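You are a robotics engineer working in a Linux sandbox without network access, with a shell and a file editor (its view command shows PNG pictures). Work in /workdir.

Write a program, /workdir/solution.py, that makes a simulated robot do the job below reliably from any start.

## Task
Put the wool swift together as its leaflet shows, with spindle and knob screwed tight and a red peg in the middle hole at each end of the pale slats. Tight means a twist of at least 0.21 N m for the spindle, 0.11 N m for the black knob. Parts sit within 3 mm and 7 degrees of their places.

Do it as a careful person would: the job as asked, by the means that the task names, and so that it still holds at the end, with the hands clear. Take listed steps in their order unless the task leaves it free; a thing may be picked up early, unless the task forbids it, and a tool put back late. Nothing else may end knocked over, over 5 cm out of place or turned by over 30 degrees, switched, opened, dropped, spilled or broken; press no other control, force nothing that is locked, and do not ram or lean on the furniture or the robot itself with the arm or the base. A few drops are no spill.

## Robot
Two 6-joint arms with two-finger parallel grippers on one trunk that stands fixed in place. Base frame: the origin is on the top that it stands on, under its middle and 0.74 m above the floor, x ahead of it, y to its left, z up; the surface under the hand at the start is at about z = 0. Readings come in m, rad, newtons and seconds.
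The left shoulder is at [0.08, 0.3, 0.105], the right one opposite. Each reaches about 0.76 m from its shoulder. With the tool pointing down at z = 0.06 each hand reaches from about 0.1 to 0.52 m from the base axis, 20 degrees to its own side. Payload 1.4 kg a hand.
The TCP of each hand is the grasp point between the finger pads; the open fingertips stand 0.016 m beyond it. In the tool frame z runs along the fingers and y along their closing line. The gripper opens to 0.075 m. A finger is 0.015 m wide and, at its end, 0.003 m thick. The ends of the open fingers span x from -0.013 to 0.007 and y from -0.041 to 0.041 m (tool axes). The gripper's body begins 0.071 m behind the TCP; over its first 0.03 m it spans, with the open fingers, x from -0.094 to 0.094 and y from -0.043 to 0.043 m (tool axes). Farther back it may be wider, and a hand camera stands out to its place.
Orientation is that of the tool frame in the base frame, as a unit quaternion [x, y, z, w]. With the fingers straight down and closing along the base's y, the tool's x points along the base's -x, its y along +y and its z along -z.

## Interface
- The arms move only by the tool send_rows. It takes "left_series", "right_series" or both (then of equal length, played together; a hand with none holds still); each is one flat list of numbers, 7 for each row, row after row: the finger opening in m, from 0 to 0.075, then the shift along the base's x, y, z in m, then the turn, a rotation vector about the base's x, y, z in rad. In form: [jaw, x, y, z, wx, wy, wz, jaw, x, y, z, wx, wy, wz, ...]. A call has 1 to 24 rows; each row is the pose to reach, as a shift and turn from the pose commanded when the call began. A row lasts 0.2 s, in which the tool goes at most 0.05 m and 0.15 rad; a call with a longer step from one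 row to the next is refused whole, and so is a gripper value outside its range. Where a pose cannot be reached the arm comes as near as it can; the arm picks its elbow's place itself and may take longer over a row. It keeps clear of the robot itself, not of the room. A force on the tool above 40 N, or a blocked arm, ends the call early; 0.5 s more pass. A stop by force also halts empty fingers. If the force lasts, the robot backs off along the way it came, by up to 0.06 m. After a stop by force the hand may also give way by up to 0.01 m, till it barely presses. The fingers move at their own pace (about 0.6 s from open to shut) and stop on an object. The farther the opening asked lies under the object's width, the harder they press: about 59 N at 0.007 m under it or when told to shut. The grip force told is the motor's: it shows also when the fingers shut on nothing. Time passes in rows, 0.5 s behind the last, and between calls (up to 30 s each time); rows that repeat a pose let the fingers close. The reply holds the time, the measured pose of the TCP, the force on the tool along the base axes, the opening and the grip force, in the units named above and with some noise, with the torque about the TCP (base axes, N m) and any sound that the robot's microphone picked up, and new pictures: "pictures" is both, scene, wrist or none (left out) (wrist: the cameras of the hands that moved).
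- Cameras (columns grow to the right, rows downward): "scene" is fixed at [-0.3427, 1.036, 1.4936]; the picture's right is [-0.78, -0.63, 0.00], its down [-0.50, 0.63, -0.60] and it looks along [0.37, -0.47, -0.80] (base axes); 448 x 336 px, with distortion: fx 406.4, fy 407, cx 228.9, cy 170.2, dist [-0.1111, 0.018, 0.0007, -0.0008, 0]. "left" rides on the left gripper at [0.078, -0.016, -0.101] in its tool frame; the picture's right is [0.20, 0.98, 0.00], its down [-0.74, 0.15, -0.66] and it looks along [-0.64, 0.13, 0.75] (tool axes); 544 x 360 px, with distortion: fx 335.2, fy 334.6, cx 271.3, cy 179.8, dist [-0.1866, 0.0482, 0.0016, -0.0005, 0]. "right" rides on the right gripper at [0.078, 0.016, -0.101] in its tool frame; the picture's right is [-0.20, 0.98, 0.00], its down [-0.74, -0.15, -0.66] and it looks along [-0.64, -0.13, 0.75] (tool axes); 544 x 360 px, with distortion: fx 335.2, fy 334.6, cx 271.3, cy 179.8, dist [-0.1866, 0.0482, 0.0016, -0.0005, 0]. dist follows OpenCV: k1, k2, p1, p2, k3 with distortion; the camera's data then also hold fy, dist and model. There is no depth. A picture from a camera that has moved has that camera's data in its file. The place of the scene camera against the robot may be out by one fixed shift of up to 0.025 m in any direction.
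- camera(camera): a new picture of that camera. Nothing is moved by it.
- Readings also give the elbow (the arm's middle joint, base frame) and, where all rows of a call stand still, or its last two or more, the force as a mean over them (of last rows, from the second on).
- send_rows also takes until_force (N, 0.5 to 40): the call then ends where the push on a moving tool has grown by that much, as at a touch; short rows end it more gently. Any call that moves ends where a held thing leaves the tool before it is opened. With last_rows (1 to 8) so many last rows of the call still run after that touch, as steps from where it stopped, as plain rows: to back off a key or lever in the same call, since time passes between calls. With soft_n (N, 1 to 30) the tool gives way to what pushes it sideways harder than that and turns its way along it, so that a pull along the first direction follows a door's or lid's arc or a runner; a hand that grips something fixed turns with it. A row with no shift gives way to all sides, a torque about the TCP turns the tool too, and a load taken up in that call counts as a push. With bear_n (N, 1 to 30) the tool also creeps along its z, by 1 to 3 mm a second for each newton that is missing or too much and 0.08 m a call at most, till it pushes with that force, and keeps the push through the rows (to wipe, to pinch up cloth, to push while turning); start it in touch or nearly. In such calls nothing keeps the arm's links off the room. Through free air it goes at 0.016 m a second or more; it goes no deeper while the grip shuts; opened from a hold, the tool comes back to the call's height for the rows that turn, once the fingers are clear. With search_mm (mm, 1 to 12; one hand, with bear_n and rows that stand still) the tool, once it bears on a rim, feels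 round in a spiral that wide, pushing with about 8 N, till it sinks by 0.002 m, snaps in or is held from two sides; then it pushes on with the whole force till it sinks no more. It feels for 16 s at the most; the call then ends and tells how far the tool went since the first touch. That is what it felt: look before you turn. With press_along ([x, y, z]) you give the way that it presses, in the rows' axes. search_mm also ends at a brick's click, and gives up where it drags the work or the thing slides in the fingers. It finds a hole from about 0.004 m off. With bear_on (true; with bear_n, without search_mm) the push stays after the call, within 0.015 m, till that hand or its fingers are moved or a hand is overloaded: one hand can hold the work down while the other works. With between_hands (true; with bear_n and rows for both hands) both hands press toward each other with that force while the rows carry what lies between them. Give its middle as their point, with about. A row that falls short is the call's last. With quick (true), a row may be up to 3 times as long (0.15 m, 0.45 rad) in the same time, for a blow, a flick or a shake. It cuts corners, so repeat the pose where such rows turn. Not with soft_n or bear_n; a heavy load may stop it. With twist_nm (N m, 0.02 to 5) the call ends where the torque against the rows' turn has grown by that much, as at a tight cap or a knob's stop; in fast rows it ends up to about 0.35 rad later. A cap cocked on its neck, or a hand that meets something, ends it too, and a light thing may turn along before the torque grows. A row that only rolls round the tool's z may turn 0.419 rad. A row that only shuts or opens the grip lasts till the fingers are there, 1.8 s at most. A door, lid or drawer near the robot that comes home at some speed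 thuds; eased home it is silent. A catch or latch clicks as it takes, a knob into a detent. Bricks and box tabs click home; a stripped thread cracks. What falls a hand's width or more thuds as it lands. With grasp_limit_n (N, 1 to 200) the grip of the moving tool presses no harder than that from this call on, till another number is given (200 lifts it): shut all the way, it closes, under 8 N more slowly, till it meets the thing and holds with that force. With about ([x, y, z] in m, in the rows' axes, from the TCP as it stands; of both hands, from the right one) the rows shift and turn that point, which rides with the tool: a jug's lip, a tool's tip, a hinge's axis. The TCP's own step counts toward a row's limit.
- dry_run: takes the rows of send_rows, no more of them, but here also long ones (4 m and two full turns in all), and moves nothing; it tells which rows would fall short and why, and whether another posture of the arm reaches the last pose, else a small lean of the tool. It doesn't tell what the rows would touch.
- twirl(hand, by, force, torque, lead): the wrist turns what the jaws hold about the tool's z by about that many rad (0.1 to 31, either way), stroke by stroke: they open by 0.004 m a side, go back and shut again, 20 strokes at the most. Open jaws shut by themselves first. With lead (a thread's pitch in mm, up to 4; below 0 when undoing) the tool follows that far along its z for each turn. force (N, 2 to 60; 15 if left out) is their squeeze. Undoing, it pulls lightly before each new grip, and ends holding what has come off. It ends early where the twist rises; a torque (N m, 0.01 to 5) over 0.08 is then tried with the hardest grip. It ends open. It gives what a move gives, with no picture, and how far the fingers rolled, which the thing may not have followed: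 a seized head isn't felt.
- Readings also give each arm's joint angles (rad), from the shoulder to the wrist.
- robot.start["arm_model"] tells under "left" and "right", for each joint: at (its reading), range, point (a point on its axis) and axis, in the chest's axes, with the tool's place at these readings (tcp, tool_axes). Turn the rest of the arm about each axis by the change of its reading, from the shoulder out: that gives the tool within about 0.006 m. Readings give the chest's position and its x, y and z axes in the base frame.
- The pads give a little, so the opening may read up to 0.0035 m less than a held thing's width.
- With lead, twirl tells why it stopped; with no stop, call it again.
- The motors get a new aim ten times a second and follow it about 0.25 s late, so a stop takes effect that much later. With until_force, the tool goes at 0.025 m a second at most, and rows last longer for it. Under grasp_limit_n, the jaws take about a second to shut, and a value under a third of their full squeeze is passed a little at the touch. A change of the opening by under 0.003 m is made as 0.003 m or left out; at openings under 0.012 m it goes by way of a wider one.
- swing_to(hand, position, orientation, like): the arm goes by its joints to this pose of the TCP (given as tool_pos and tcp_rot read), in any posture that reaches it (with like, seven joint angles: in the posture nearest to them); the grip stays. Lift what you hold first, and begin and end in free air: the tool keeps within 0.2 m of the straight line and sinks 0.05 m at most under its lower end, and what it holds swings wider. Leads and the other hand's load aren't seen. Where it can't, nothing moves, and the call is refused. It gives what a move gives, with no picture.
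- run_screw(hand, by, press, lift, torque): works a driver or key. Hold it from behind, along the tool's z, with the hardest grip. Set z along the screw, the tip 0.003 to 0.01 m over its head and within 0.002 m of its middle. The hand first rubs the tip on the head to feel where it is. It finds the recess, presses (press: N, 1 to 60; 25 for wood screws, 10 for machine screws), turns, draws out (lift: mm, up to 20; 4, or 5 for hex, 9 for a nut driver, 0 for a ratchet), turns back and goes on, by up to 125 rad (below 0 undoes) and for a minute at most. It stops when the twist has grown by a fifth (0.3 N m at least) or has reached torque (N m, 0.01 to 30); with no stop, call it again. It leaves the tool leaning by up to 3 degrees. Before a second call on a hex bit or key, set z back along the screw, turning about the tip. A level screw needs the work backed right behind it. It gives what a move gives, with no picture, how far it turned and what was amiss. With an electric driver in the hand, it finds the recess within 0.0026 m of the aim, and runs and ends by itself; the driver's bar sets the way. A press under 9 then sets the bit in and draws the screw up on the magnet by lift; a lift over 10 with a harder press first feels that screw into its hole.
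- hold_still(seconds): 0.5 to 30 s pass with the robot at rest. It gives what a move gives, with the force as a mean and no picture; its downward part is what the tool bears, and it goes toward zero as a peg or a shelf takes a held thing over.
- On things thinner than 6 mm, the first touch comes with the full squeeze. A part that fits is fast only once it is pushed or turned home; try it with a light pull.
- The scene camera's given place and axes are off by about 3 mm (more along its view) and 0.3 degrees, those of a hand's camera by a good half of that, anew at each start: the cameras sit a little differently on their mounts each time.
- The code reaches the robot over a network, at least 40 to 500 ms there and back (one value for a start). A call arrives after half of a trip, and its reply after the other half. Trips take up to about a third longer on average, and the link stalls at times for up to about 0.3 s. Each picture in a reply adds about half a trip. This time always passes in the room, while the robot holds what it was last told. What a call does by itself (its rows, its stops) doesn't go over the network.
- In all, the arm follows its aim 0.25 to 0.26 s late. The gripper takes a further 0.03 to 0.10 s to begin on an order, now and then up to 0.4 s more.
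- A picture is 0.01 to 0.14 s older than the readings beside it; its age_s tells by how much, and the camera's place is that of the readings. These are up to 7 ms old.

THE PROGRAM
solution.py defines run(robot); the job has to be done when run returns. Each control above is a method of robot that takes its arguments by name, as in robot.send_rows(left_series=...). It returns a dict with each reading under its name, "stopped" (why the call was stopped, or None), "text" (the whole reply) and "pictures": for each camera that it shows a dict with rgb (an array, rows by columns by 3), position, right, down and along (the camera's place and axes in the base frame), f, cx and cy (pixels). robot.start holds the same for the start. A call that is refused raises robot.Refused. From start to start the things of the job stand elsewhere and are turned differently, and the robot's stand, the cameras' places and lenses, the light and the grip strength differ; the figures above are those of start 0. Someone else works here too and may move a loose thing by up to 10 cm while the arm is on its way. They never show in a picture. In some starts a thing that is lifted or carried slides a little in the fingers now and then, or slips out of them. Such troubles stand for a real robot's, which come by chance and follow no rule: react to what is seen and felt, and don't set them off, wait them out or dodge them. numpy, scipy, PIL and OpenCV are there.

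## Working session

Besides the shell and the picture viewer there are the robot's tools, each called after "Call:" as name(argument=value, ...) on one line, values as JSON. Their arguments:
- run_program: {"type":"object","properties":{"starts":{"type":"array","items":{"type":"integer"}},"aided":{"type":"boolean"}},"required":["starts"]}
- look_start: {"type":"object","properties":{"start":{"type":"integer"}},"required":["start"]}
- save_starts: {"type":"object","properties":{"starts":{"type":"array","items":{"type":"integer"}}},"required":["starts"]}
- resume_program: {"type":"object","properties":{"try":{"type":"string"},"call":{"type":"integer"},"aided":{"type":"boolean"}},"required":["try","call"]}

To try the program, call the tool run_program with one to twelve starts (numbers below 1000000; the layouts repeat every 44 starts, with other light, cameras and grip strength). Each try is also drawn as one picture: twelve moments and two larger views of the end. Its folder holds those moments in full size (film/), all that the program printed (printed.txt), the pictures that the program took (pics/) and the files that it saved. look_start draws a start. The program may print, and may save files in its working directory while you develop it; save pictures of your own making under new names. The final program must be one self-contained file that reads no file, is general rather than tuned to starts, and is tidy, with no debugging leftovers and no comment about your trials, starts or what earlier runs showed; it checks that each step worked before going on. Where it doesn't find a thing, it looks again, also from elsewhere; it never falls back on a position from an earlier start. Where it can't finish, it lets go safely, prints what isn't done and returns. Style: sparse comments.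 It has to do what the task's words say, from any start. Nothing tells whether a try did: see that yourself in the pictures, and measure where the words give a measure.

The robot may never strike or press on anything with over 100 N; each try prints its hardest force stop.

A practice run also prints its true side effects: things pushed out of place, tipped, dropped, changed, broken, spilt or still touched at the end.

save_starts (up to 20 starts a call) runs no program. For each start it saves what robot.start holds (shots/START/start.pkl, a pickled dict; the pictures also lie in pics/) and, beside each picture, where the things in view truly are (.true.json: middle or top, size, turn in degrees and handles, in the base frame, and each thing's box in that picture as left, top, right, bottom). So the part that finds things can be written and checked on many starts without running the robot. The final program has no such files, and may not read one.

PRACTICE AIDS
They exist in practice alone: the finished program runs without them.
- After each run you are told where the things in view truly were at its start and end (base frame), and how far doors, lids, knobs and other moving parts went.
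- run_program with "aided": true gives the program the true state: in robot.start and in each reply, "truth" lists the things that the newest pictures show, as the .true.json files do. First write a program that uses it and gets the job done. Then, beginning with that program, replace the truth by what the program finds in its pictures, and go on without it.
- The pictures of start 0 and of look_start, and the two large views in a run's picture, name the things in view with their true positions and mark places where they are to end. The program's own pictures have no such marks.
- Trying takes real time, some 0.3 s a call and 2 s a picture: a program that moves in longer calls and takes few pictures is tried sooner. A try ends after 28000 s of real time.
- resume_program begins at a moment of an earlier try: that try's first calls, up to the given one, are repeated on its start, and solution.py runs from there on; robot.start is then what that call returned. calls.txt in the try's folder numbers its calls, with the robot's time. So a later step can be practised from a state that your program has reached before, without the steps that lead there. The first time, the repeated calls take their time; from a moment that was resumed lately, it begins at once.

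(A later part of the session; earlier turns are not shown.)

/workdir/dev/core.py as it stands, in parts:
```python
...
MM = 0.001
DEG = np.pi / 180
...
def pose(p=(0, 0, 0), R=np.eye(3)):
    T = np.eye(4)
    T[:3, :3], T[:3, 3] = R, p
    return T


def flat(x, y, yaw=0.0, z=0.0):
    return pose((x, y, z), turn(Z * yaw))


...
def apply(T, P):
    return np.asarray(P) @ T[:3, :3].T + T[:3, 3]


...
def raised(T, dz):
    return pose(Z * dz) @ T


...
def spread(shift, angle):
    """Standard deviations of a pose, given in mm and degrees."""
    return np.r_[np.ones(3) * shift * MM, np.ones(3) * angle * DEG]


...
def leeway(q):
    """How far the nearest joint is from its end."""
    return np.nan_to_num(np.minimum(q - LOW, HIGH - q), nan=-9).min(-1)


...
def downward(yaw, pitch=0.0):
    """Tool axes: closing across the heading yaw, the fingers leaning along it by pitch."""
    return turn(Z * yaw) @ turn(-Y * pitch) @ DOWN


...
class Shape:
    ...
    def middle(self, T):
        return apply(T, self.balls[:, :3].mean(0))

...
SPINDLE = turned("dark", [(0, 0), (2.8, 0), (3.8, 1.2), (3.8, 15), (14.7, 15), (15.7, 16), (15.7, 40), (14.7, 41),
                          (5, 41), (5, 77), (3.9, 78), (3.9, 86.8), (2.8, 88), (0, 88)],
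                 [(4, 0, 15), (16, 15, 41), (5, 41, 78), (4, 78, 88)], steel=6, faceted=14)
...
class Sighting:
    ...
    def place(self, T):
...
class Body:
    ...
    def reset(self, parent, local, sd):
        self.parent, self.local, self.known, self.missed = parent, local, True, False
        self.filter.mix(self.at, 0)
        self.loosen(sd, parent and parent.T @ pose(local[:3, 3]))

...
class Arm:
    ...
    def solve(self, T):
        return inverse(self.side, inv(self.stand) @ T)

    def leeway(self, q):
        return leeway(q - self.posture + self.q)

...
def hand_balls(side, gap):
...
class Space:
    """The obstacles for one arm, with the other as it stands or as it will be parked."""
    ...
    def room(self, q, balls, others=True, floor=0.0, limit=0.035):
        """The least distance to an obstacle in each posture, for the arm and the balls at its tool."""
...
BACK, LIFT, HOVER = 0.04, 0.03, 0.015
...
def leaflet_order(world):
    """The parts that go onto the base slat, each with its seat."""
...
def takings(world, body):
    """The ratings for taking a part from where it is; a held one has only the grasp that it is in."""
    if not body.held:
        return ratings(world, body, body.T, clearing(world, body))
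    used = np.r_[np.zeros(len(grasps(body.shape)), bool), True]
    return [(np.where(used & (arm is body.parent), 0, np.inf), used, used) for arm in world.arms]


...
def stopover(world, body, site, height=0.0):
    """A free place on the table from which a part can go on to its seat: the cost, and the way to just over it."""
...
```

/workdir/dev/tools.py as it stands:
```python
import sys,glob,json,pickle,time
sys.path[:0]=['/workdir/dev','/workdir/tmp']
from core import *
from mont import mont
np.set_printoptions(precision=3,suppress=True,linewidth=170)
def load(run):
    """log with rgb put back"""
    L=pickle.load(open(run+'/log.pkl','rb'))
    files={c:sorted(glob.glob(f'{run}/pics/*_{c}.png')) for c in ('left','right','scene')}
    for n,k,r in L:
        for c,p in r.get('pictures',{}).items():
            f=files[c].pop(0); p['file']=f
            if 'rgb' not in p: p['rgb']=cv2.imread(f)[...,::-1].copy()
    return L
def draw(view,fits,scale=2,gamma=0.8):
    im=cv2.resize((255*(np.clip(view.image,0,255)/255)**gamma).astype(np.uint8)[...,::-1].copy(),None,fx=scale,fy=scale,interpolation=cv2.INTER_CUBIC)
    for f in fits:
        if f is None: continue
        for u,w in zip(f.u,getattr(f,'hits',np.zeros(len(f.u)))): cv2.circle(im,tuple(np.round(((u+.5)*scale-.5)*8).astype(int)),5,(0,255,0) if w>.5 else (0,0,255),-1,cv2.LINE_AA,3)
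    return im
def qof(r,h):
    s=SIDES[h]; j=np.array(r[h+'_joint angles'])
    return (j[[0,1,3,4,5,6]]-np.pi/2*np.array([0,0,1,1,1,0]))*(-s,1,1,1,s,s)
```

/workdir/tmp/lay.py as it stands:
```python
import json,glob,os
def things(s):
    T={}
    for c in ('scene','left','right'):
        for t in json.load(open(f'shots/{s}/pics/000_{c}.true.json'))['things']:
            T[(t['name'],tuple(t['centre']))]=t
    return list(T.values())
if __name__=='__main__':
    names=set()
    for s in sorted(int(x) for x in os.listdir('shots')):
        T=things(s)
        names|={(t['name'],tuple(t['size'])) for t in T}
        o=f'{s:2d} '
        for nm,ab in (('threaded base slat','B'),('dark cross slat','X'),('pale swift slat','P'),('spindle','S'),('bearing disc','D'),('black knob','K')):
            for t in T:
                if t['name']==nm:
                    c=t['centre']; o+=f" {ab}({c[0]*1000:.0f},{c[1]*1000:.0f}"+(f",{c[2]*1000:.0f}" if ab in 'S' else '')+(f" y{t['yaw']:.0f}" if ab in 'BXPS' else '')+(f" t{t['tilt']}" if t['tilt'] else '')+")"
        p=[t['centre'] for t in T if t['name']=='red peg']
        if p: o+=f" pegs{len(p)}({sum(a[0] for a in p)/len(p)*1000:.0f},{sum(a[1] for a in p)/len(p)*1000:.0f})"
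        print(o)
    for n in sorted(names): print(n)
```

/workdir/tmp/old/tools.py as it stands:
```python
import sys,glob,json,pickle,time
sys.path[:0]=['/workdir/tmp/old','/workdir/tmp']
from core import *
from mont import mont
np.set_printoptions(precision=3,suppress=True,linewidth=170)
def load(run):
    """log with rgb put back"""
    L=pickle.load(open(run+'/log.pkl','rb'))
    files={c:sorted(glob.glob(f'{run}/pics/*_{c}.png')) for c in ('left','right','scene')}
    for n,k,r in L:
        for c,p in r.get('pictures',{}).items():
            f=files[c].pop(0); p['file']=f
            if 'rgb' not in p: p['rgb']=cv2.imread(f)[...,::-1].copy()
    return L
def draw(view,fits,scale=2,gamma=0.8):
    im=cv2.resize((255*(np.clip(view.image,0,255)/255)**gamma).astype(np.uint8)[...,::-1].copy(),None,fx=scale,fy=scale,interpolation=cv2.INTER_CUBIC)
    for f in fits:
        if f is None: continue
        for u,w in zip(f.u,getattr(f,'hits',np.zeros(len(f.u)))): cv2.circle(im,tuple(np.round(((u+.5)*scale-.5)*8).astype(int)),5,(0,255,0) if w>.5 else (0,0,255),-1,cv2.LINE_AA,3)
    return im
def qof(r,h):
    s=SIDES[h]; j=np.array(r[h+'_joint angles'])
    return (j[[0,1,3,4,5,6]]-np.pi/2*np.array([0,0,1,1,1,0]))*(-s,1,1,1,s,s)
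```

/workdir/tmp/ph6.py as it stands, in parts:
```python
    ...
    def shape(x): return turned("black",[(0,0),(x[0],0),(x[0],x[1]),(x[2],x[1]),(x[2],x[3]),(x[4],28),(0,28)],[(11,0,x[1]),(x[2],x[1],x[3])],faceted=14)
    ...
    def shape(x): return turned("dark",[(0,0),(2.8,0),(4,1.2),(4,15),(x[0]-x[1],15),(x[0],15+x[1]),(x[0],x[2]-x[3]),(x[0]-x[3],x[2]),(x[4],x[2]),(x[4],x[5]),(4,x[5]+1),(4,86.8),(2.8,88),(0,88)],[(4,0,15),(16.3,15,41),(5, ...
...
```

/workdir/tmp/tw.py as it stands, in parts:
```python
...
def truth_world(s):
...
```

Call:
run_program(starts=[100,101,120,135,95,140,102,154,122,132])

```text
start 100: the program ran to its end; ended at 1052 s after 625 calls; force stops 0; side effects: none; picture: runs/038_start100/film.png
truly, at the start (base frame, m): threaded base slat middle [0.391, 0.128, 0.009], turned -45.0 degrees; dark cross slat middle [0.353, 0.448, 0.009], turned -178.0 degrees; pale swift slat middle [0.495, 0.535, 0.009], turned 178.0 degrees; pale swift slat middle [0.363, 0.642, 0.009], turned -168.0 degrees; red peg middle [0.394, -0.103, 0.065], turned 94.0 degrees; red peg middle [0.451, -0.099, 0.065], turned 94.0 degrees; red peg middle [0.398, -0.163, 0.065], turned 94.0 degrees; red peg middle [0.455, -0.159, 0.065], turned 94.0 degrees; bearing disc middle [0.22, -0.018, 0.005], turned -95.0 degrees; bearing disc middle [0.223, 0.118, 0.005], turned -18.0 degrees; spindle middle [0.281, -0.143, 0.016], turned 164.0 degrees; black knob middle [0.124, -0.065, 0.014], turned -26.0 degrees; orange cotton reel middle [0.378, -0.32, 0.023], turned 90.0 degrees; green cotton reel middle [0.368, -0.395, 0.023], turned 90.0 degrees; yellow cotton reel middle [0.288, -0.325, 0.023], turned 90.0 degrees; turned column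 middle [0.463, -0.42, 0.04], turned 90.0 degrees
truly, at the end (base frame, m): threaded base slat middle [0.327, 0.148, 0.009], turned -30.0 degrees; dark cross slat middle [0.327, 0.148, 0.009], turned 62.0 degrees; pale swift slat middle [0.326, 0.147, 0.062], turned -165.0 degrees; pale swift slat middle [0.327, 0.147, 0.062], turned 105.0 degrees; red peg middle [0.445, 0.178, 0.11], turned 93.0 degrees; red peg middle [0.208, 0.116, 0.11], turned 138.0 degrees; red peg middle [0.295, 0.264, 0.11], turned 146.0 degrees; red peg middle [0.358, 0.03, 0.11], turned 112.0 degrees; bearing disc middle [0.327, 0.148, 0.075], turned -36.0 degrees; bearing disc middle [0.327, 0.147, 0.048], turned 15.0 degrees; spindle middle [0.327, 0.148, 0.047], turned 141.0 degrees; black knob middle [0.327, 0.148, 0.095], turned 21.0 degrees; blue cotton reel middle [0.283, -0.475, 0.023], turned 90.0 degrees; red cotton reel middle [0.278, -0.4, 0.023], turned 90.0 degrees; reel stand base middle [0.378, -0.64, 0.09], turned -90.0 degrees; purple cotton reel middle [0.373, -0.47, 0.023], turned 90.0 degrees
Done: base slat.
Done: cross slat.
Done: spindle.
Trying again: the disc is not where it was.
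Done: disc.
Done: lower pale slat.
Done: upper pale slat.
Done: disc.
Done: knob.
Done: peg.
Trying again: a pose was out of reach.
Done: peg.
Done: peg.
Done: peg.
The wool swift is put together.

start 101: the program ran to its end; ended at 884 s after 273 calls; force stops 0; side effects: none; picture: runs/038_start101/film.png
truly, at the start (base frame, m): threaded base slat middle [0.301, 0.05, 0.009], turned -16.0 degrees; dark cross slat middle [0.259, 0.241, 0.009], turned 160.0 degrees; pale swift slat middle [0.378, 0.423, 0.009], turned -178.0 degrees; pale swift slat middle [0.408, 0.537, 0.009], turned 177.0 degrees; red peg middle [0.319, -0.176, 0.065], turned 109.0 degrees; red peg middle [0.373, -0.157, 0.065], turned 109.0 degrees; red peg middle [0.339, -0.232, 0.065], turned 109.0 degrees; red peg middle [0.393, -0.213, 0.065], turned 109.0 degrees; bearing disc middle [0.499, -0.162, 0.005], turned -92.0 degrees; bearing disc middle [0.386, -0.057, 0.005], turned 70.0 degrees; spindle middle [0.223, -0.207, 0.016], turned 178.0 degrees; black knob middle [0.217, -0.335, 0.014], turned -67.0 degrees; peg block middle [0.328, -0.204, 0.013], turned -71.0 degrees; orange cotton reel middle [0.378, -0.42, 0.023], turned 90.0 degrees; yellow cotton reel middle [0.288, -0.425, 0.023], turned 90.0 degrees; green cotton reel middle [0.368, -0.495, 0.023], turned 90.0 degrees
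truly, at the end (base frame, m): threaded base slat middle [0.223, 0.041, 0.009], turned -61.0 degrees; dark cross slat middle [0.223, 0.042, 0.009], turned -152.0 degrees; pale swift slat middle [0.378, 0.423, 0.009], turned -178.0 degrees; pale swift slat middle [0.408, 0.537, 0.009], turned 177.0 degrees; red peg middle [0.319, -0.176, 0.065], turned 109.0 degrees; red peg middle [0.373, -0.157, 0.065], turned 109.0 degrees; red peg middle [0.339, -0.232, 0.065], turned 109.0 degrees; red peg middle [0.393, -0.213, 0.065], turned 109.0 degrees; bearing disc middle [0.499, -0.162, 0.005], turned -92.0 degrees; bearing disc middle [0.386, -0.057, 0.005], turned 70.0 degrees; spindle middle [0.031, -0.157, 0.016], turned -163.0 degrees; black knob middle [0.217, -0.335, 0.014], turned -67.0 degrees; blue cotton reel middle [0.283, -0.575, 0.023], turned 90.0 degrees; red cotton reel middle [0.278, -0.5, 0.023], turned 90.0 degrees; yellow cotton reel middle [0.288, -0.425, 0.023], turned 90.0 degrees; purple cotton reel middle [0.373, -0.57, 0.023], turned 90.0 degrees
Done: base slat.
Trying again: the cross slat cannot be taken to its place.
Done: cross slat.
Trying again: stopped in row 9 (left hand): the held thing left the tool; the commanded pose is now the measured one.
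Trying again: the spindle cannot be taken to its place.
Trying again: the spindle cannot be taken to its place.
Trying again: the spindle cannot be taken to its place.
Trying again: the spindle cannot be taken to its place.
Trying again: the spindle cannot be taken to its place.
Trying again: the spindle cannot be taken to its place.
Trying again: the spindle cannot be taken to its place.
Trying again: the spindle cannot be taken to its place.
Giving up: the spindle cannot be taken to its place. Not done: spindle, disc, lower pale slat, upper pale slat, disc, knob, peg, peg, peg, peg.

start 120: the program ran to its end; ended at 1253 s after 606 calls; force stops 0; side effects: none; picture: runs/038_start120/film.png
truly, at the start (base frame, m): threaded base slat middle [0.257, -0.13, 0.009], turned 179.0 degrees; dark cross slat middle [0.252, 0.113, 0.009], turned 166.0 degrees; pale swift slat middle [0.336, 0.264, 0.009], turned -176.0 degrees; pale swift slat middle [0.474, 0.373, 0.009], turned -180.0 degrees; red peg middle [0.307, -0.337, 0.065], turned 82.0 degrees; red peg middle [0.364, -0.344, 0.065], turned 82.0 degrees; red peg middle [0.299, -0.396, 0.065], turned 82.0 degrees; red peg middle [0.356, -0.404, 0.065], turned 82.0 degrees; bearing disc middle [0.198, 0.015, 0.005], turned 148.0 degrees; bearing disc middle [0.573, -0.362, 0.005], turned -23.0 degrees; spindle middle [0.201, -0.342, 0.016], turned 172.0 degrees; peg block middle [0.302, -0.366, 0.013], turned -98.0 degrees; wool swift leaflet middle [0.592, -0.07, 0.133], turned -88.0 degrees; red cotton reel middle [0.228, -0.65, 0.023], turned 90.0 degrees; red tape gun middle [0.297, 0.694, 0.029], turned 10.0 degrees; address label middle [0.553, 0.69, 0.075], turned -90.0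 degrees
truly, at the end (base frame, m): threaded base slat middle [0.28, -0.034, 0.009], turned -167.0 degrees; dark cross slat middle [0.28, -0.034, 0.009], turned 103.0 degrees; pale swift slat middle [0.28, -0.034, 0.062], turned 57.0 degrees; pale swift slat middle [0.28, -0.035, 0.062], turned 148.0 degrees; red peg middle [0.384, -0.1, 0.109], turned 108.0 degrees; red peg middle [0.178, 0.031, 0.111], turned -43.0 degrees; red peg middle [0.346, 0.068, 0.11], turned 146.0 degrees; red peg middle [0.214, -0.137, 0.11], turned 14.0 degrees; bearing disc middle [0.28, -0.035, 0.075], turned -45.0 degrees; spindle middle [0.28, -0.034, 0.047], turned -134.0 degrees; black knob middle [0.28, -0.034, 0.095], turned 135.0 degrees; yellow cotton reel middle [0.238, -0.575, 0.023], turned 90.0 degrees; red cotton reel middle [0.228, -0.65, 0.023], turned 90.0 degrees; orange cotton reel middle [0.328, -0.57, 0.023], turned 90.0 degrees; green cotton reel middle [0.318, -0.645, 0.023], turned 90.0 degrees; blue cotton reel middle [0.233, -0.725, 0.023], turned 90.0 degrees
Done: base slat.
Done: cross slat.
Done: spindle.
Done: disc.
Done: lower pale slat.
Done: upper pale slat.
Done: disc.
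Done: knob.
Done: peg.
Done: peg.
Done: peg.
Done: peg.
The wool swift is put together.

start 135: the program ran to its end; ended at 1200 s after 561 calls; force stops 0; side effects: none; picture: runs/038_start135/film.png
truly, at the start (base frame, m): threaded base slat middle [0.387, 0.028, 0.009], turned 30.0 degrees; dark cross slat middle [0.335, 0.175, 0.009], turned 177.0 degrees; pale swift slat middle [0.381, 0.313, 0.009], turned 178.0 degrees; pale swift slat middle [0.283, 0.413, 0.009], turned -167.0 degrees; red peg middle [0.411, -0.261, 0.065], turned 89.0 degrees; red peg middle [0.468, -0.262, 0.065], turned 88.0 degrees; red peg middle [0.409, -0.321, 0.065], turned 88.0 degrees; red peg middle [0.466, -0.322, 0.065], turned 88.0 degrees; bearing disc middle [0.352, -0.452, 0.005], turned -68.0 degrees; bearing disc middle [0.498, -0.13, 0.005], turned 100.0 degrees; spindle middle [0.297, -0.28, 0.016], turned -179.0 degrees; black knob middle [0.216, -0.306, 0.014], turned 119.0 degrees; peg block middle [0.409, -0.291, 0.013], turned -92.0 degrees; wool swift leaflet middle [0.643, -0.016, 0.133], turned -88.0 degrees; orange cotton reel middle [0.378, -0.52, 0.023], turned 90.0 degrees; yellow cotton reel middle [0.288, -0.525, 0.023], turned 90.0 degrees
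truly, at the end (base frame, m): threaded base slat middle [0.235, 0.052, 0.009], turned 20.0 degrees; dark cross slat middle [0.235, 0.052, 0.009], turned 111.0 degrees; pale swift slat middle [0.235, 0.052, 0.062], turned 64.0 degrees; pale swift slat middle [0.235, 0.052, 0.062], turned 153.0 degrees; red peg middle [0.343, -0.002, 0.111], turned 140.0 degrees; red peg middle [0.181, -0.057, 0.11], turned -91.0 degrees; red peg middle [0.29, 0.161, 0.11], turned 95.0 degrees; bearing disc middle [0.235, 0.052, 0.075], turned 25.0 degrees; spindle middle [0.235, 0.052, 0.047], turned -152.0 degrees; black knob middle [0.235, 0.052, 0.095], turned -140.0 degrees; red cotton reel middle [0.278, -0.6, 0.023], turned 90.0 degrees; yellow cotton reel middle [0.288, -0.525, 0.023], turned 90.0 degrees; blue cotton reel middle [0.283, -0.675, 0.023], turned 90.0 degrees; green cotton reel middle [0.368, -0.595, 0.023], turned 90.0 degrees; orange cotton reel middle [0.378, -0.52, 0.023], turned 90.0 degrees; purple cotton reel middle [0.373, -0.67, 0.023], turned 90.0 degrees
Done: base slat.
Done: cross slat.
Done: spindle.
Done: disc.
Done: lower pale slat.
Done: upper pale slat.
Done: disc.
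Trying again: the knob is not where it was.
Done: knob.
Done: peg.
Done: peg.
Done: peg.
Done: peg.
The wool swift is put together.

start 95: the program ran to its end; ended at 1163 s after 613 calls; force stops 0; side effects: none; picture: runs/038_start95/film.png
truly, at the start (base frame, m): threaded base slat middle [0.326, 0.103, 0.009], turned 113.0 degrees; dark cross slat middle [0.349, 0.351, 0.009], turned 171.0 degrees; pale swift slat middle [0.429, 0.47, 0.009], turned -174.0 degrees; pale swift slat middle [0.475, 0.573, 0.009], turned 175.0 degrees; red peg middle [0.401, -0.11, 0.065], turned 90.0 degrees; red peg middle [0.458, -0.11, 0.065], turned 90.0 degrees; red peg middle [0.401, -0.17, 0.065], turned 90.0 degrees; red peg middle [0.458, -0.17, 0.065], turned 90.0 degrees; bearing disc middle [0.317, -0.272, 0.005], turned 100.0 degrees; bearing disc middle [0.45, 0.069, 0.005], turned -115.0 degrees; spindle middle [0.301, -0.101, 0.016], turned 157.0 degrees; black knob middle [0.158, -0.224, 0.014], turned -175.0 degrees; orange cotton reel middle [0.378, -0.37, 0.023], turned 90.0 degrees; yellow cotton reel middle [0.288, -0.375, 0.023], turned 90.0 degrees; green cotton reel middle [0.368, -0.445, 0.023], turned 90.0 degrees; peg block middle [0.4, -0.14, 0.013], turned -90.0 degrees
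truly, at the end (base frame, m): threaded base slat middle [0.261, 0.067, 0.009], turned 45.0 degrees; dark cross slat middle [0.261, 0.066, 0.009], turned 136.0 degrees; pale swift slat middle [0.26, 0.067, 0.062], turned 88.0 degrees; pale swift slat middle [0.261, 0.066, 0.062], turned 178.0 degrees; red peg middle [0.264, 0.189, 0.11], turned 93.0 degrees; red peg middle [0.257, -0.055, 0.11], turned 122.0 degrees; red peg middle [0.383, 0.061, 0.11], turned 129.0 degrees; red peg middle [0.14, 0.072, 0.11], turned 136.0 degrees; bearing disc middle [0.261, 0.066, 0.075], turned 141.0 degrees; bearing disc middle [0.261, 0.067, 0.048], turned -140.0 degrees; spindle middle [0.261, 0.067, 0.047], turned -108.0 degrees; black knob middle [0.261, 0.067, 0.095], turned 46.0 degrees; blue cotton reel middle [0.283, -0.525, 0.023], turned 90.0 degrees; red cotton reel middle [0.278, -0.45, 0.023], turned 90.0 degrees; purple cotton reel middle [0.373, -0.52, 0.023], turned 90.0 degrees; yellow cotton reel middle [0.288, -0.375, 0.023], turned 90.0 degrees
Done: base slat.
Done: cross slat.
Done: spindle.
Done: disc.
Done: lower pale slat.
Done: upper pale slat.
Done: disc.
Done: knob.
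Done: peg.
Done: peg.
Done: peg.
Done: peg.
The wool swift is put together.

start 140: the program ran to its end; ended at 1067 s after 615 calls; force stops 0; side effects: none; picture: runs/038_start140/film.png
truly, at the start (base frame, m): threaded base slat middle [0.296, 0.25, 0.009], turned 31.0 degrees; dark cross slat middle [0.257, 0.461, 0.009], turned -176.0 degrees; pale swift slat middle [0.361, 0.528, 0.009], turned 178.0 degrees; pale swift slat middle [0.35, 0.632, 0.009], turned -170.0 degrees; red peg middle [0.396, -0.095, 0.065], turned 60.0 degrees; red peg middle [0.445, -0.124, 0.065], turned 60.0 degrees; red peg middle [0.366, -0.147, 0.065], turned 60.0 degrees; red peg middle [0.415, -0.176, 0.065], turned 60.0 degrees; bearing disc middle [0.204, -0.052, 0.005], turned 1.0 degrees; spindle middle [0.289, -0.081, 0.016], turned -32.0 degrees; black knob middle [0.162, -0.286, 0.014], turned -66.0 degrees; orange cotton reel middle [0.328, -0.32, 0.023], turned 90.0 degrees; turned column middle [0.413, -0.42, 0.04], turned 90.0 degrees; green cotton reel middle [0.318, -0.395, 0.023], turned 90.0 degrees; yellow cotton reel middle [0.238, -0.325, 0.023], turned 90.0 degrees; peg block middle [0.38, -0.121, 0.013], turned -120.0 degrees
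truly, at the end (base frame, m): threaded base slat middle [0.258, 0.105, 0.009], turned -45.0 degrees; dark cross slat middle [0.257, 0.105, 0.009], turned 46.0 degrees; pale swift slat middle [0.258, 0.105, 0.062], turned 180.0 degrees; pale swift slat middle [0.258, 0.105, 0.062], turned 89.0 degrees; red peg middle [0.26, 0.227, 0.11], turned 108.0 degrees; red peg middle [0.136, 0.105, 0.11], turned 97.0 degrees; red peg middle [0.38, 0.105, 0.11], turned 106.0 degrees; red peg middle [0.256, -0.016, 0.11], turned 86.0 degrees; bearing disc middle [0.258, 0.105, 0.075], turned 135.0 degrees; bearing disc middle [0.258, 0.105, 0.048], turned 66.0 degrees; spindle middle [0.258, 0.105, 0.047], turned -162.0 degrees; black knob middle [0.258, 0.105, 0.095], turned -169.0 degrees; blue cotton reel middle [0.233, -0.475, 0.023], turned 90.0 degrees; reel stand base middle [0.328, -0.64, 0.09], turned -90.0 degrees; red cotton reel middle [0.228, -0.4, 0.023], turned 90.0 degrees; purple cotton reel middle [0.323, -0.47, 0.023], turned 90.0 degrees
Done: base slat.
Done: cross slat.
Done: spindle.
Done: disc.
Done: lower pale slat.
Done: upper pale slat.
Done: disc.
Done: knob.
Done: peg.
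Done: peg.
Done: peg.
Done: peg.
The wool swift is put together.

start 102: the program ran to its end; ended at 1588 s after 692 calls; force stops 0; side effects: none; picture: runs/038_start102/film.png
truly, at the start (base frame, m): threaded base slat middle [0.31, -0.046, 0.009], turned 150.0 degrees; dark cross slat middle [0.386, 0.221, 0.009], turned -170.0 degrees; pale swift slat middle [0.432, 0.311, 0.009], turned 177.0 degrees; pale swift slat middle [0.488, 0.401, 0.009], turned 180.0 degrees; red peg middle [0.406, -0.296, 0.065], turned 110.0 degrees; red peg middle [0.46, -0.277, 0.065], turned 110.0 degrees; red peg middle [0.427, -0.352, 0.065], turned 110.0 degrees; red peg middle [0.48, -0.333, 0.065], turned 110.0 degrees; bearing disc middle [0.241, -0.422, 0.005], turned 76.0 degrees; spindle middle [0.298, -0.285, 0.016], turned 119.0 degrees; black knob middle [0.17, -0.299, 0.014], turned -4.0 degrees; yellow cotton reel middle [0.288, -0.525, 0.023], turned 90.0 degrees; red cotton reel middle [0.278, -0.6, 0.023], turned 90.0 degrees; orange cotton reel middle [0.378, -0.52, 0.023], turned 90.0 degrees; green cotton reel middle [0.368, -0.595, 0.023], turned 90.0 degrees; blue cotton reel middle [0.283, -0.675, 0.023], turned 90.0 degrees
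truly, at the end (base frame, m): threaded base slat middle [0.282, -0.047, 0.009], turned -157.0 degrees; dark cross slat middle [0.282, -0.047, 0.009], turned 114.0 degrees; pale swift slat middle [0.282, -0.047, 0.062], turned 69.0 degrees; pale swift slat middle [0.282, -0.047, 0.062], turned 158.0 degrees; red peg middle [0.396, -0.092, 0.109], turned 150.0 degrees; red peg middle [0.238, -0.16, 0.11], turned 171.0 degrees; red peg middle [0.326, 0.066, 0.11], turned 159.0 degrees; red peg middle [0.169, -0.001, 0.111], turned -179.0 degrees; bearing disc middle [0.281, -0.047, 0.075], turned 126.0 degrees; spindle middle [0.282, -0.047, 0.047], turned -118.0 degrees; black knob middle [0.282, -0.047, 0.095], turned -12.0 degrees; red cotton reel middle [0.278, -0.6, 0.023], turned 90.0 degrees; yellow cotton reel middle [0.288, -0.525, 0.023], turned 90.0 degrees; blue cotton reel middle [0.283, -0.675, 0.023], turned 90.0 degrees; green cotton reel middle [0.368, -0.595, 0.023], turned 90.0 degrees; orange cotton reel middle [0.378, -0.52, 0.023], turned 90.0 degrees
Done: base slat.
Done: cross slat.
Done: spindle.
Done: disc.
Done: lower pale slat.
Done: upper pale slat.
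Trying again: the disc cannot be taken to its place.
Done: disc.
Done: knob.
Done: peg.
Done: peg.
Done: peg.
Done: peg.
The wool swift is put together.

start 154: the program ran to its end; ended at 1531 s after 665 calls; force stops 0; side effects: none; picture: runs/038_start154/film.png
truly, at the start (base frame, m): threaded base slat middle [0.336, -0.049, 0.009], turned -79.0 degrees; dark cross slat middle [0.342, 0.189, 0.009], turned 177.0 degrees; pale swift slat middle [0.357, 0.331, 0.009], turned 176.0 degrees; pale swift slat middle [0.408, 0.419, 0.009], turned -176.0 degrees; red peg middle [0.488, -0.269, 0.065], turned 81.0 degrees; red peg middle [0.544, -0.278, 0.065], turned 81.0 degrees; red peg middle [0.478, -0.328, 0.065], turned 81.0 degrees; red peg middle [0.534, -0.337, 0.065], turned 81.0 degrees; bearing disc middle [0.291, -0.337, 0.005], turned -34.0 degrees; bearing disc middle [0.201, -0.049, 0.005], turned 80.0 degrees; spindle middle [0.288, -0.356, 0.025], turned -167.0 degrees; black knob middle [0.18, -0.378, 0.014], turned -133.0 degrees; yellow cotton reel middle [0.288, -0.525, 0.023], turned 90.0 degrees; red cotton reel middle [0.278, -0.6, 0.023], turned 90.0 degrees; orange cotton reel middle [0.378, -0.52, 0.023], turned 90.0 degrees; green cotton reel middle [0.368, -0.595, 0.023], turned 90.0 degrees
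truly, at the end (base frame, m): threaded base slat middle [0.231, 0.048, 0.009], turned -152.0 degrees; dark cross slat middle [0.231, 0.049, 0.009], turned 119.0 degrees; pale swift slat middle [0.232, 0.049, 0.062], turned 73.0 degrees; pale swift slat middle [0.231, 0.049, 0.062], turned 163.0 degrees; red peg middle [0.348, 0.014, 0.11], turned 121.0 degrees; red peg middle [0.114, 0.086, 0.11], turned -169.0 degrees; red peg middle [0.267, 0.166, 0.11], turned 96.0 degrees; red peg middle [0.197, -0.068, 0.11], turned 126.0 degrees; bearing disc middle [0.231, 0.049, 0.075], turned 10.0 degrees; bearing disc middle [0.231, 0.048, 0.048], turned 109.0 degrees; spindle middle [0.231, 0.048, 0.047], turned -149.0 degrees; black knob middle [0.232, 0.048, 0.095], turned 14.0 degrees; red cotton reel middle [0.278, -0.6, 0.023], turned 90.0 degrees; yellow cotton reel middle [0.288, -0.525, 0.023], turned 90.0 degrees; blue cotton reel middle [0.283, -0.675, 0.023], turned 90.0 degrees; green cotton reel middle [0.368, -0.595, 0.023], turned 90.0 degrees
Trying again: stopped in row 6 (right hand): the held thing left the tool; the commanded pose is now the measured one.
Trying again: stopped in row 5 (left hand): the held thing left the tool; the commanded pose is now the measured one.
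Done: base slat.
Done: cross slat.
Done: spindle.
Done: disc.
Done: lower pale slat.
Done: upper pale slat.
Done: disc.
Done: knob.
Done: peg.
Done: peg.
Done: peg.
Done: peg.
The wool swift is put together.

start 122: the program ran to its end; ended at 1070 s after 594 calls; force stops 0; side effects: none; picture: runs/038_start122/film.png
truly, at the start (base frame, m): threaded base slat middle [0.426, 0.129, 0.009], turned -76.0 degrees; dark cross slat middle [0.311, 0.374, 0.009], turned -161.0 degrees; pale swift slat middle [0.369, 0.48, 0.009], turned 177.0 degrees; pale swift slat middle [0.464, 0.568, 0.009], turned -180.0 degrees; red peg middle [0.419, -0.121, 0.065], turned 89.0 degrees; red peg middle [0.476, -0.122, 0.065], turned 89.0 degrees; red peg middle [0.417, -0.181, 0.065], turned 89.0 degrees; red peg middle [0.474, -0.182, 0.065], turned 89.0 degrees; bearing disc middle [0.246, -0.227, 0.005], turned -19.0 degrees; bearing disc middle [0.546, -0.247, 0.005], turned -73.0 degrees; spindle middle [0.321, -0.139, 0.016], turned -9.0 degrees; black knob middle [0.132, -0.19, 0.014], turned 94.0 degrees; orange cotton reel middle [0.378, -0.37, 0.023], turned 90.0 degrees; yellow cotton reel middle [0.288, -0.375, 0.023], turned 90.0 degrees; peg block middle [0.417, -0.151, 0.013], turned -91.0 degrees; green cotton reel middle [0.368, -0.445, 0.023], turned 90.0 degrees
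truly, at the end (base frame, m): threaded base slat middle [0.229, 0.046, 0.009], turned -67.0 degrees; dark cross slat middle [0.229, 0.046, 0.009], turned -155.0 degrees; pale swift slat middle [0.229, 0.046, 0.062], turned 158.0 degrees; pale swift slat middle [0.229, 0.046, 0.062], turned 68.0 degrees; red peg middle [0.342, 0.001, 0.11], turned 108.0 degrees; red peg middle [0.115, 0.091, 0.11], turned -69.0 degrees; red peg middle [0.276, 0.16, 0.11], turned 6.0 degrees; red peg middle [0.183, -0.067, 0.11], turned 6.0 degrees; bearing disc middle [0.229, 0.045, 0.075], turned -34.0 degrees; spindle middle [0.229, 0.046, 0.047], turned 64.0 degrees; black knob middle [0.229, 0.046, 0.095], turned 135.0 degrees; blue cotton reel middle [0.283, -0.525, 0.023], turned 90.0 degrees; red cotton reel middle [0.278, -0.45, 0.023], turned 90.0 degrees; purple cotton reel middle [0.373, -0.52, 0.023], turned 90.0 degrees; yellow cotton reel middle [0.288, -0.375, 0.023], turned 90.0 degrees; green cotton reel middle [0.368, -0.445, 0.023], turned 90.0 degrees
Done: base slat.
Done: cross slat.
Trying again: the spindle is not where it was.
Trying again: the spindle cannot be taken to its place.
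Done: spindle.
Done: disc.
Done: lower pale slat.
Done: upper pale slat.
Done: disc.
Done: knob.
Done: peg.
Done: peg.
Done: peg.
Done: peg.
The wool swift is put together.

start 132: the program ran to its end; ended at 1020 s after 561 calls; force stops 0; side effects: none; picture: runs/038_start132/film.png
truly, at the start (base frame, m): threaded base slat middle [0.362, 0.272, 0.009], turned 159.0 degrees; dark cross slat middle [0.286, 0.388, 0.009], turned 177.0 degrees; pale swift slat middle [0.475, 0.51, 0.009], turned -178.0 degrees; pale swift slat middle [0.305, 0.602, 0.009], turned -172.0 degrees; red peg middle [0.423, -0.024, 0.065], turned 93.0 degrees; red peg middle [0.48, -0.021, 0.065], turned 93.0 degrees; red peg middle [0.426, -0.084, 0.065], turned 93.0 degrees; red peg middle [0.483, -0.081, 0.065], turned 93.0 degrees; bearing disc middle [0.365, 0.101, 0.005], turned 134.0 degrees; bearing disc middle [0.407, -0.242, 0.005], turned -151.0 degrees; spindle middle [0.294, -0.077, 0.016], turned 180.0 degrees; black knob middle [0.073, -0.111, 0.014], turned 82.0 degrees; orange cotton reel middle [0.378, -0.32, 0.023], turned 90.0 degrees; green cotton reel middle [0.368, -0.395, 0.023], turned 90.0 degrees; yellow cotton reel middle [0.288, -0.325, 0.023], turned 90.0 degrees; turned column middle [0.463, -0.42, 0.04], turned 90.0 degrees
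truly, at the end (base frame, m): threaded base slat middle [0.238, 0.036, 0.009], turned 81.0 degrees; dark cross slat middle [0.238, 0.036, 0.009], turned 172.0 degrees; pale swift slat middle [0.238, 0.036, 0.062], turned 125.0 degrees; pale swift slat middle [0.238, 0.037, 0.062], turned 35.0 degrees; red peg middle [0.337, 0.108, 0.109], turned 100.0 degrees; red peg middle [0.139, -0.033, 0.111], turned 89.0 degrees; red peg middle [0.309, -0.064, 0.11], turned 94.0 degrees; red peg middle [0.169, 0.137, 0.11], turned 137.0 degrees; bearing disc middle [0.239, 0.036, 0.075], turned -78.0 degrees; spindle middle [0.238, 0.036, 0.047], turned -79.0 degrees; black knob middle [0.238, 0.036, 0.095], turned 85.0 degrees; blue cotton reel middle [0.283, -0.475, 0.023], turned 90.0 degrees; red cotton reel middle [0.278, -0.4, 0.023], turned 90.0 degrees; reel stand base middle [0.378, -0.64, 0.09], turned -90.0 degrees; purple cotton reel middle [0.373, -0.47, 0.023], turned 90.0 degrees; green cotton reel middle [0.368, -0.395, 0.023], turned 90.0 degrees
Trying again: the base slat is not where it was.
Done: base slat.
Done: cross slat.
Done: spindle.
Done: disc.
Done: lower pale slat.
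Done: upper pale slat.
Done: disc.
Done: knob.
Done: peg.
Done: peg.
Done: peg.
Done: peg.
The wool swift is put together.
```

```bash
cd /workdir; awk '{printf "%s ", $2}' tmp/mem.txt; echo; pkill -f "seq 230"; ls runs/038_start135 runs/038_start135/film | head -30; ls runs/038_start135/pics | tail -8; ls runs/038_start101/pics | wc -l
```

```text
runs/038_start135:
calls.txt
film
film.png
pics
printed.txt
solution.py

runs/038_start135/film:
00_0s.png
01_37s.png
02_102s.png
03_153s.png
04_218s.png
05_305s.png
06_379s.png
07_527s.png
08_725s.png
09_896s.png
10_1048s.png
11_1200s.png
601_right.json
601_right.png
607_left.json
607_left.png
609_left.json
609_left.png
613_right.json
613_right.png
150
```

View /workdir/runs/038_start101/film.png

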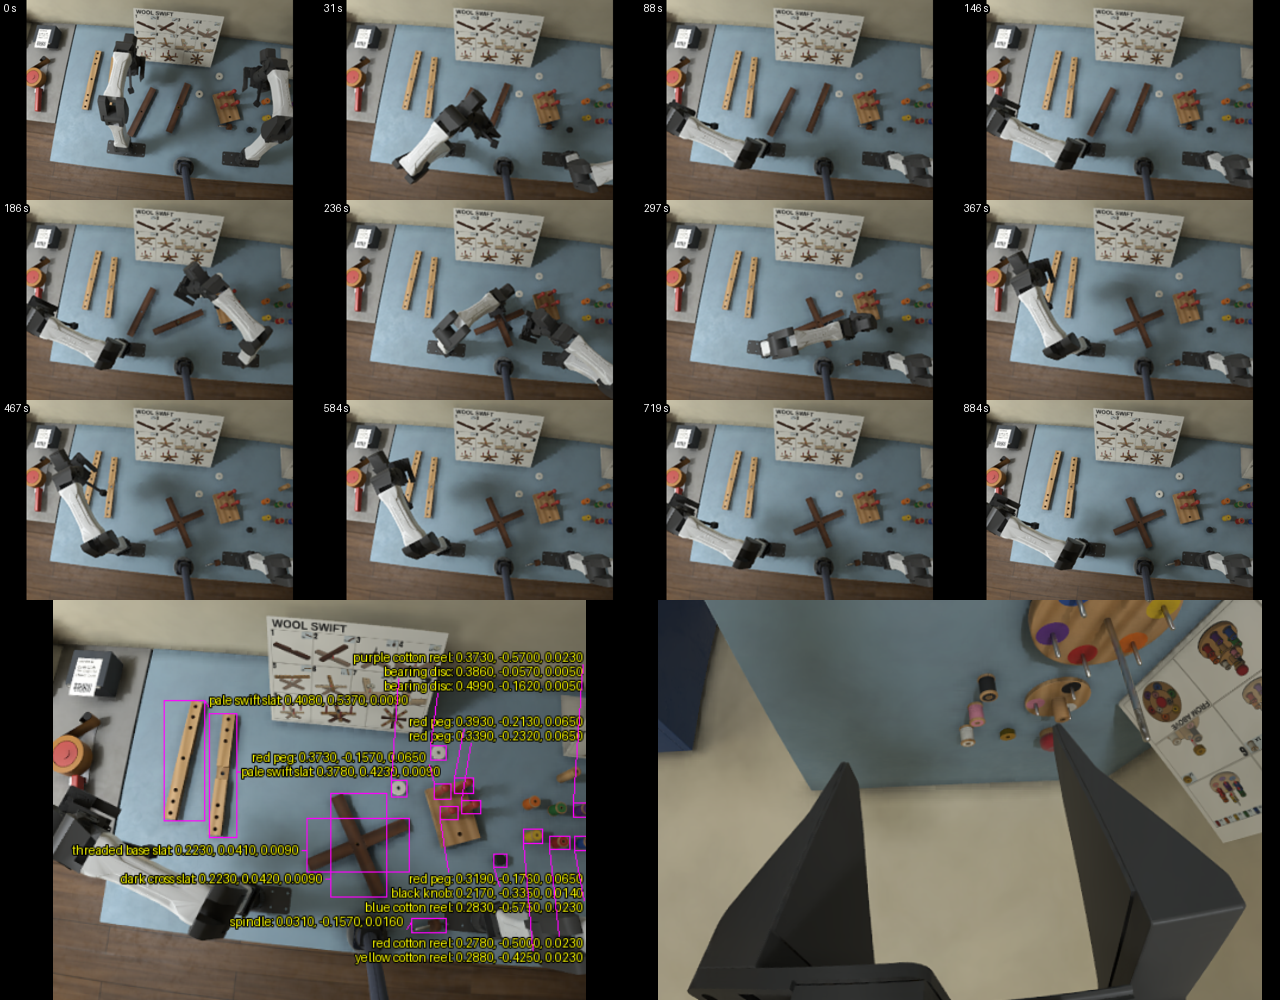

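```bash
cd /workdir; python3 - <<'E'
import cv2,numpy as np
d='runs/038_start135/'
f=cv2.imread(d+'film/11_1200s.png'); f=cv2.resize(f,(480,360))
ims=[f]+[cv2.imread(d+'pics/'+n) for n in ('609_left.png','613_right.png')]
cv2.imwrite('tmp/a.png',np.hstack(ims))
E
grep -n "GUARDED\|^STAND\|^UPPER_ARM\|^HAND" -A3 src/03_shapes.py | head -40; cat src/02_kin.py | sed -n 1,78p
```

```text
229:UPPER_ARM = Shape(None, [(0, 0, -110, 40, 45, 150, 30)])
230-FOREARM = Shape(None, [(-125, 0, -5, 165, 42, 45, 0)])
231:HAND = Shape(None, [(-44, 0, -150, 45, 45, 70, 45), (-44, 0, -75, 54, 62, 32, 0), (-25, 0, -14, 33, 52, 30, 0)])
232:HAND_CAMERA = Shape(None, [(45, 0, -110, 55, 35, 20, 0)])
233:STAND = Shape(None, [(0, 0, 40, 60, 60, 40, 60), (-15, 0, 400, 45, 45, 400, 45)]
234-              + [box for y in (-300, 300) for box in ((60, y, 6, 37, 101, 6, 0), (62, y, 70, 50, 50, 70, 50))])
235-# The robot refuses to take a hand, or what it holds, any nearer to the feet of its arms.
236:GUARDED = Shape(None, [box for y in (-300, 300) for box in ((59, y, 34, 44, 111, 34, 15), (62, y, 90, 66, 66, 90, 66))])

# ---------------------------------------------------------------- arm kinematics
# Joints: azimuth, shoulder, elbow, wrist pitch, wrist swing, roll. All zero is the
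# upper arm upright, the forearm level and the tool pointing down.

SIDES = {"left": 1, "right": -1}
AXES = np.array([Z, Y, Y, Y, X, Z])
LINKS = np.array([(0.02, 0, 0.045), (0, 0, 0.264), (0.245, 0, 0.06), (0, 0, -0.074),
                  (0, 0, 0), (-0.044, 0, -0.1663)])
DOWN = np.diag([-1.0, 1, -1])
LOW = np.array([-2.58, -1.535, -1.535, -3.106, -1.535, -2.059])
HIGH = np.array([2.58, 2.059, 1.483, -0.035, 1.535, 2.059])


def foot(side):
    return np.array([0.06, 0.3 * side, 0.06])


def frames(side, q):
    """The frames before each joint and of the tool, for one or many postures."""
    q = np.asarray(q)
    F = np.zeros(q.shape[:-1] + (7, 4, 4))
    F[..., 0, :, :] = pose(foot(side))
    for i in range(6):
        K = np.cross(np.eye(3), AXES[i])
        a = q[..., i, None, None]
        R = F[..., i, :3, :3] @ (np.eye(3) + np.sin(a) * K + (1 - np.cos(a)) * (K @ K))
        F[..., i + 1, :3, :3] = R @ DOWN if i == 5 else R
        F[..., i + 1, :3, 3] = F[..., i, :3, 3] + R @ LINKS[i]
    F[..., 3, 3] = 1
    return F


def forward(side, q):
    return frames(side, q)[..., 6, :, :]


def inverse(side, T):
    """The posture for one or many tool poses; not a number where there is none."""
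    R = T[..., :3, :3] @ DOWN
    w = T[..., :3, 3] - R @ LINKS[5] - foot(side)
    azimuth = np.arctan2(w[..., 1], w[..., 0])
    c, s = np.cos(azimuth)[..., None], np.sin(azimuth)[..., None]
    ahead, across = c * R[..., 0, :] + s * R[..., 1, :], c * R[..., 1, :] - s * R[..., 0, :]
    pitch = np.arctan2(ahead[..., 2], R[..., 2, 2])
    r = np.hypot(w[..., 0], w[..., 1]) - 0.02 + 0.074 * np.sin(pitch)
    z = w[..., 2] - 0.045 + 0.074 * np.cos(pitch)
    d, upper, fore = np.hypot(r, z), 0.264, norm(LINKS[2])
    with np.errstate(invalid="ignore"):
        shoulder = np.arctan2(r, z) - np.arccos((d * d + upper ** 2 - fore ** 2) / (2 * d * upper))
    slope = np.arctan2(r - upper * np.sin(shoulder), z - upper * np.cos(shoulder))
    slope = slope - np.arctan2(0.245, 0.06)
    return np.stack([azimuth, shoulder, slope - shoulder, pitch - slope,
                     -np.arcsin(np.clip(across[..., 2], -1, 1)),
                     np.arctan2(across[..., 0], across[..., 1])], -1)


def leeway(q):
    """How far the nearest joint is from its end."""
    return np.nan_to_num(np.minimum(q - LOW, HIGH - q), nan=-9).min(-1)


def outreach(q):
    """How far out from the azimuth's axis the wrist is; close to it the robot loses its way."""
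    return frames(0, q * (0, 1, 1, 1, 1, 1))[..., 4, 0, 3] - foot(0)[0]


def jacobian(side, q, point):
    """Motion of a point on the tool, and its turn, for each joint."""
    F = frames(side, q)[:6]
    axes = np.einsum("nij,nj->ni", F[:, :3, :3], AXES)
    return np.c_[np.cross(axes, point - F[:, :3, 3]), axes].T


def downward(yaw, pitch=0.0):
    """Tool axes: closing across the heading yaw, the fingers leaning along it by pitch."""
    return turn(Z * yaw) @ turn(-Y * pitch) @ DOWN
```

View /workdir/tmp/a.png

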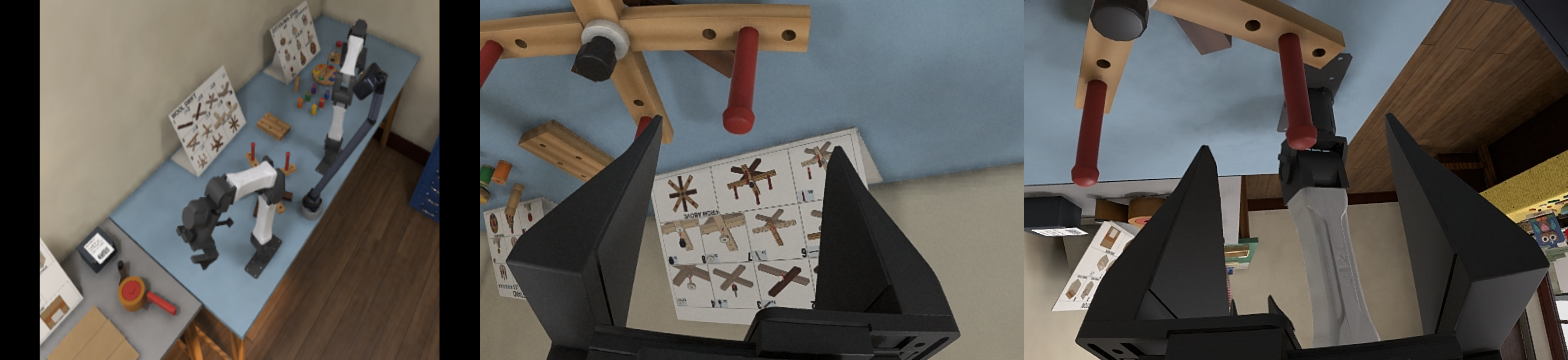

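```bash
cd /workdir/tmp; cat > q10.py <<'E'
from tw import *
w=truth_world(13); b=w.spindle
site=flat(0.223,0.041,-61*DEG); w.base.reset(None,site,spread(1,1)); w.cross.reset(None,site@flat(0,0,np.pi/2),spread(1,1))
print(SPINDLE.rests[0])
for flip in (0,np.pi):
    T=flat(0.031,-0.157,-163*DEG+flip)@flat(0,0,np.pi/2)@flat(-0.016,0)@SPINDLE.rests[0]
    b.reset(None,T,spread(1,1)); print('origin',T[:3,3]*1000,'axis',T[:3,2],'mid',b.shape.middle(T)*1000)
    print([r[0].min() for r in takings(w,b)])
    for z,width in ((58,10),(72,10),(28,32)):
        P=apply(T,Z*z*MM)-Z*0.008
        for a in w.arms:
            sp=Space(w,a,[b],parked=True); out=[]
            ax=np.arctan2(T[1,2],T[0,2])
            for sk in range(-180,180,15):
                best=-99
                for pitch in (-0.8,-0.6,-0.4,-0.2,0,0.2,0.4,0.6,0.8):
                  for roll in (0,):
                    tool=pose(P+Z*0.012,downward(ax+sk*DEG,pitch)); q=a.solve(np.array([tool,tool@pose(-Z*BACK),raised(tool,LIFT)]))
                    if a.leeway(q).min()>0.05: best=max(best,sp.room(q,hand_balls(a.side,(width+20)*MM),True,-0.004).min()*1000)
                if best>-8: out.append(f'{sk}:{best:.0f}')
            print(z,a.name,' '.join(out))
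E
python3 q10.py
```

```text
[[ 0.     0.     1.    -0.028]
 [ 0.     1.     0.     0.   ]
 [-1.     0.     0.     0.016]
 [ 0.     0.     0.     1.   ]]
origin [  18.136 -114.923   16.   ] axis [ 0.292 -0.956  0.   ] mid [  28.941 -150.264   16.   ]
[np.float64(inf), np.float64(inf)]
58 left -45:-6 105:-3
58 right -135:-2 -120:-3 105:-3 120:-2 135:3 150:-3
72 left 
72 right 150:-8
28 left -105:-4 -90:3 -75:6 -60:-3 75:-4 90:7 105:7
28 right -135:3 -120:8 -105:8 -90:-1 -75:-7 75:1 90:7 105:8 120:4 135:1 150:-1
origin [  43.864 -199.077   16.   ] axis [-0.292  0.956  0.   ] mid [  33.059 -163.736   16.   ]
[np.float64(inf), np.float64(5.910081409658161)]
58 left -105:5 -90:8 -75:8 75:0 90:9 105:9 120:-3
58 right -120:0 -105:7 -90:8 -75:8 -60:8 -45:7 -30:1 30:-6 45:8 60:8 75:8 90:7 105:2 120:-7
72 left -120:-1 -105:8 -90:8 -75:4 75:9 90:9 105:1 120:-3
72 right -120:7 -105:8 -90:8 -75:8 -60:7 -45:7 -30:7 30:-2 45:7 60:8 75:8 90:8 105:8 120:2
28 left 
28 right -45:-5 -30:-1
```

```bash
cd /workdir/tmp; cat > q11.py <<'E'
from tw import *
w=truth_world(13); b=w.spindle
site=flat(0.223,0.041,-61*DEG); w.base.reset(None,site,spread(1,1)); w.cross.reset(w.base,flat(0,0,np.pi/2),spread(1,1)); w.cross.seat=leaflet_order(w)[w.cross]
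for dx,dy in ((0,0),(0.004,0),(-0.004,0),(0,0.005),(0,-0.005)):
    T=flat(0.031+dx,-0.157+dy,-163*DEG+np.pi)@flat(0,0,np.pi/2)@flat(-0.016,0)@SPINDLE.rests[0]
    b.reset(None,T,spread(1,1)); t=time.time()
    k=takings(w,b); print([[(i,round(c,1)) for i,c in enumerate(r[0].tolist()) if c<99] for r in k])
    if not dx and not dy: c,h=stopover(w,b,site); print(c,h and (h.arm.name,h.grasp.tool[:3,2:].T,h.place[:3,3]),time.time()-t)
E
python3 q11.py; cd ..; ls runs/038_start101/pics | grep png | tail -30 | tr '\n' ' '; grep -n "left the tool" runs/038_start101/calls.txt | cut -c1-200; sed -n '84,88p' runs/038_start101/calls.txt | cut -c1-160
```

```text
[[], [(34, 5.9)]]
13.522521839988954 ('right', array([[ 1.   ,  0.   , -0.001],
       [-0.008,  0.   ,  0.058]]), array([ 0.133, -0.513,  0.024])) 6.098205804824829
[[], [(34, 7.2)]]
[[], [(34, 4.9)]]
[[], []]
[[], [(34, 3.6)]]
165_left.png 172_left.png 178_left.png 184_left.png 189_left.png 195_right.png 199_left.png 202_left.png 206_right.png 208_right.png 214_left.png 220_left.png 226_left.png 232_left.png 239_left.png 244_left.png 250_left.png 255_left.png 261_left.png 266_left.png 272_left.png 277_right.png 281_left.png 284_left.png 288_right.png 290_right.png 296_left.png 301_left.png 308_left.png 313_left.png 84 245.7 s send_rows
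85 247.6 s send_rows
86 249.5 s send_rows
87 249.7 s camera
88 250.3 s camera
```

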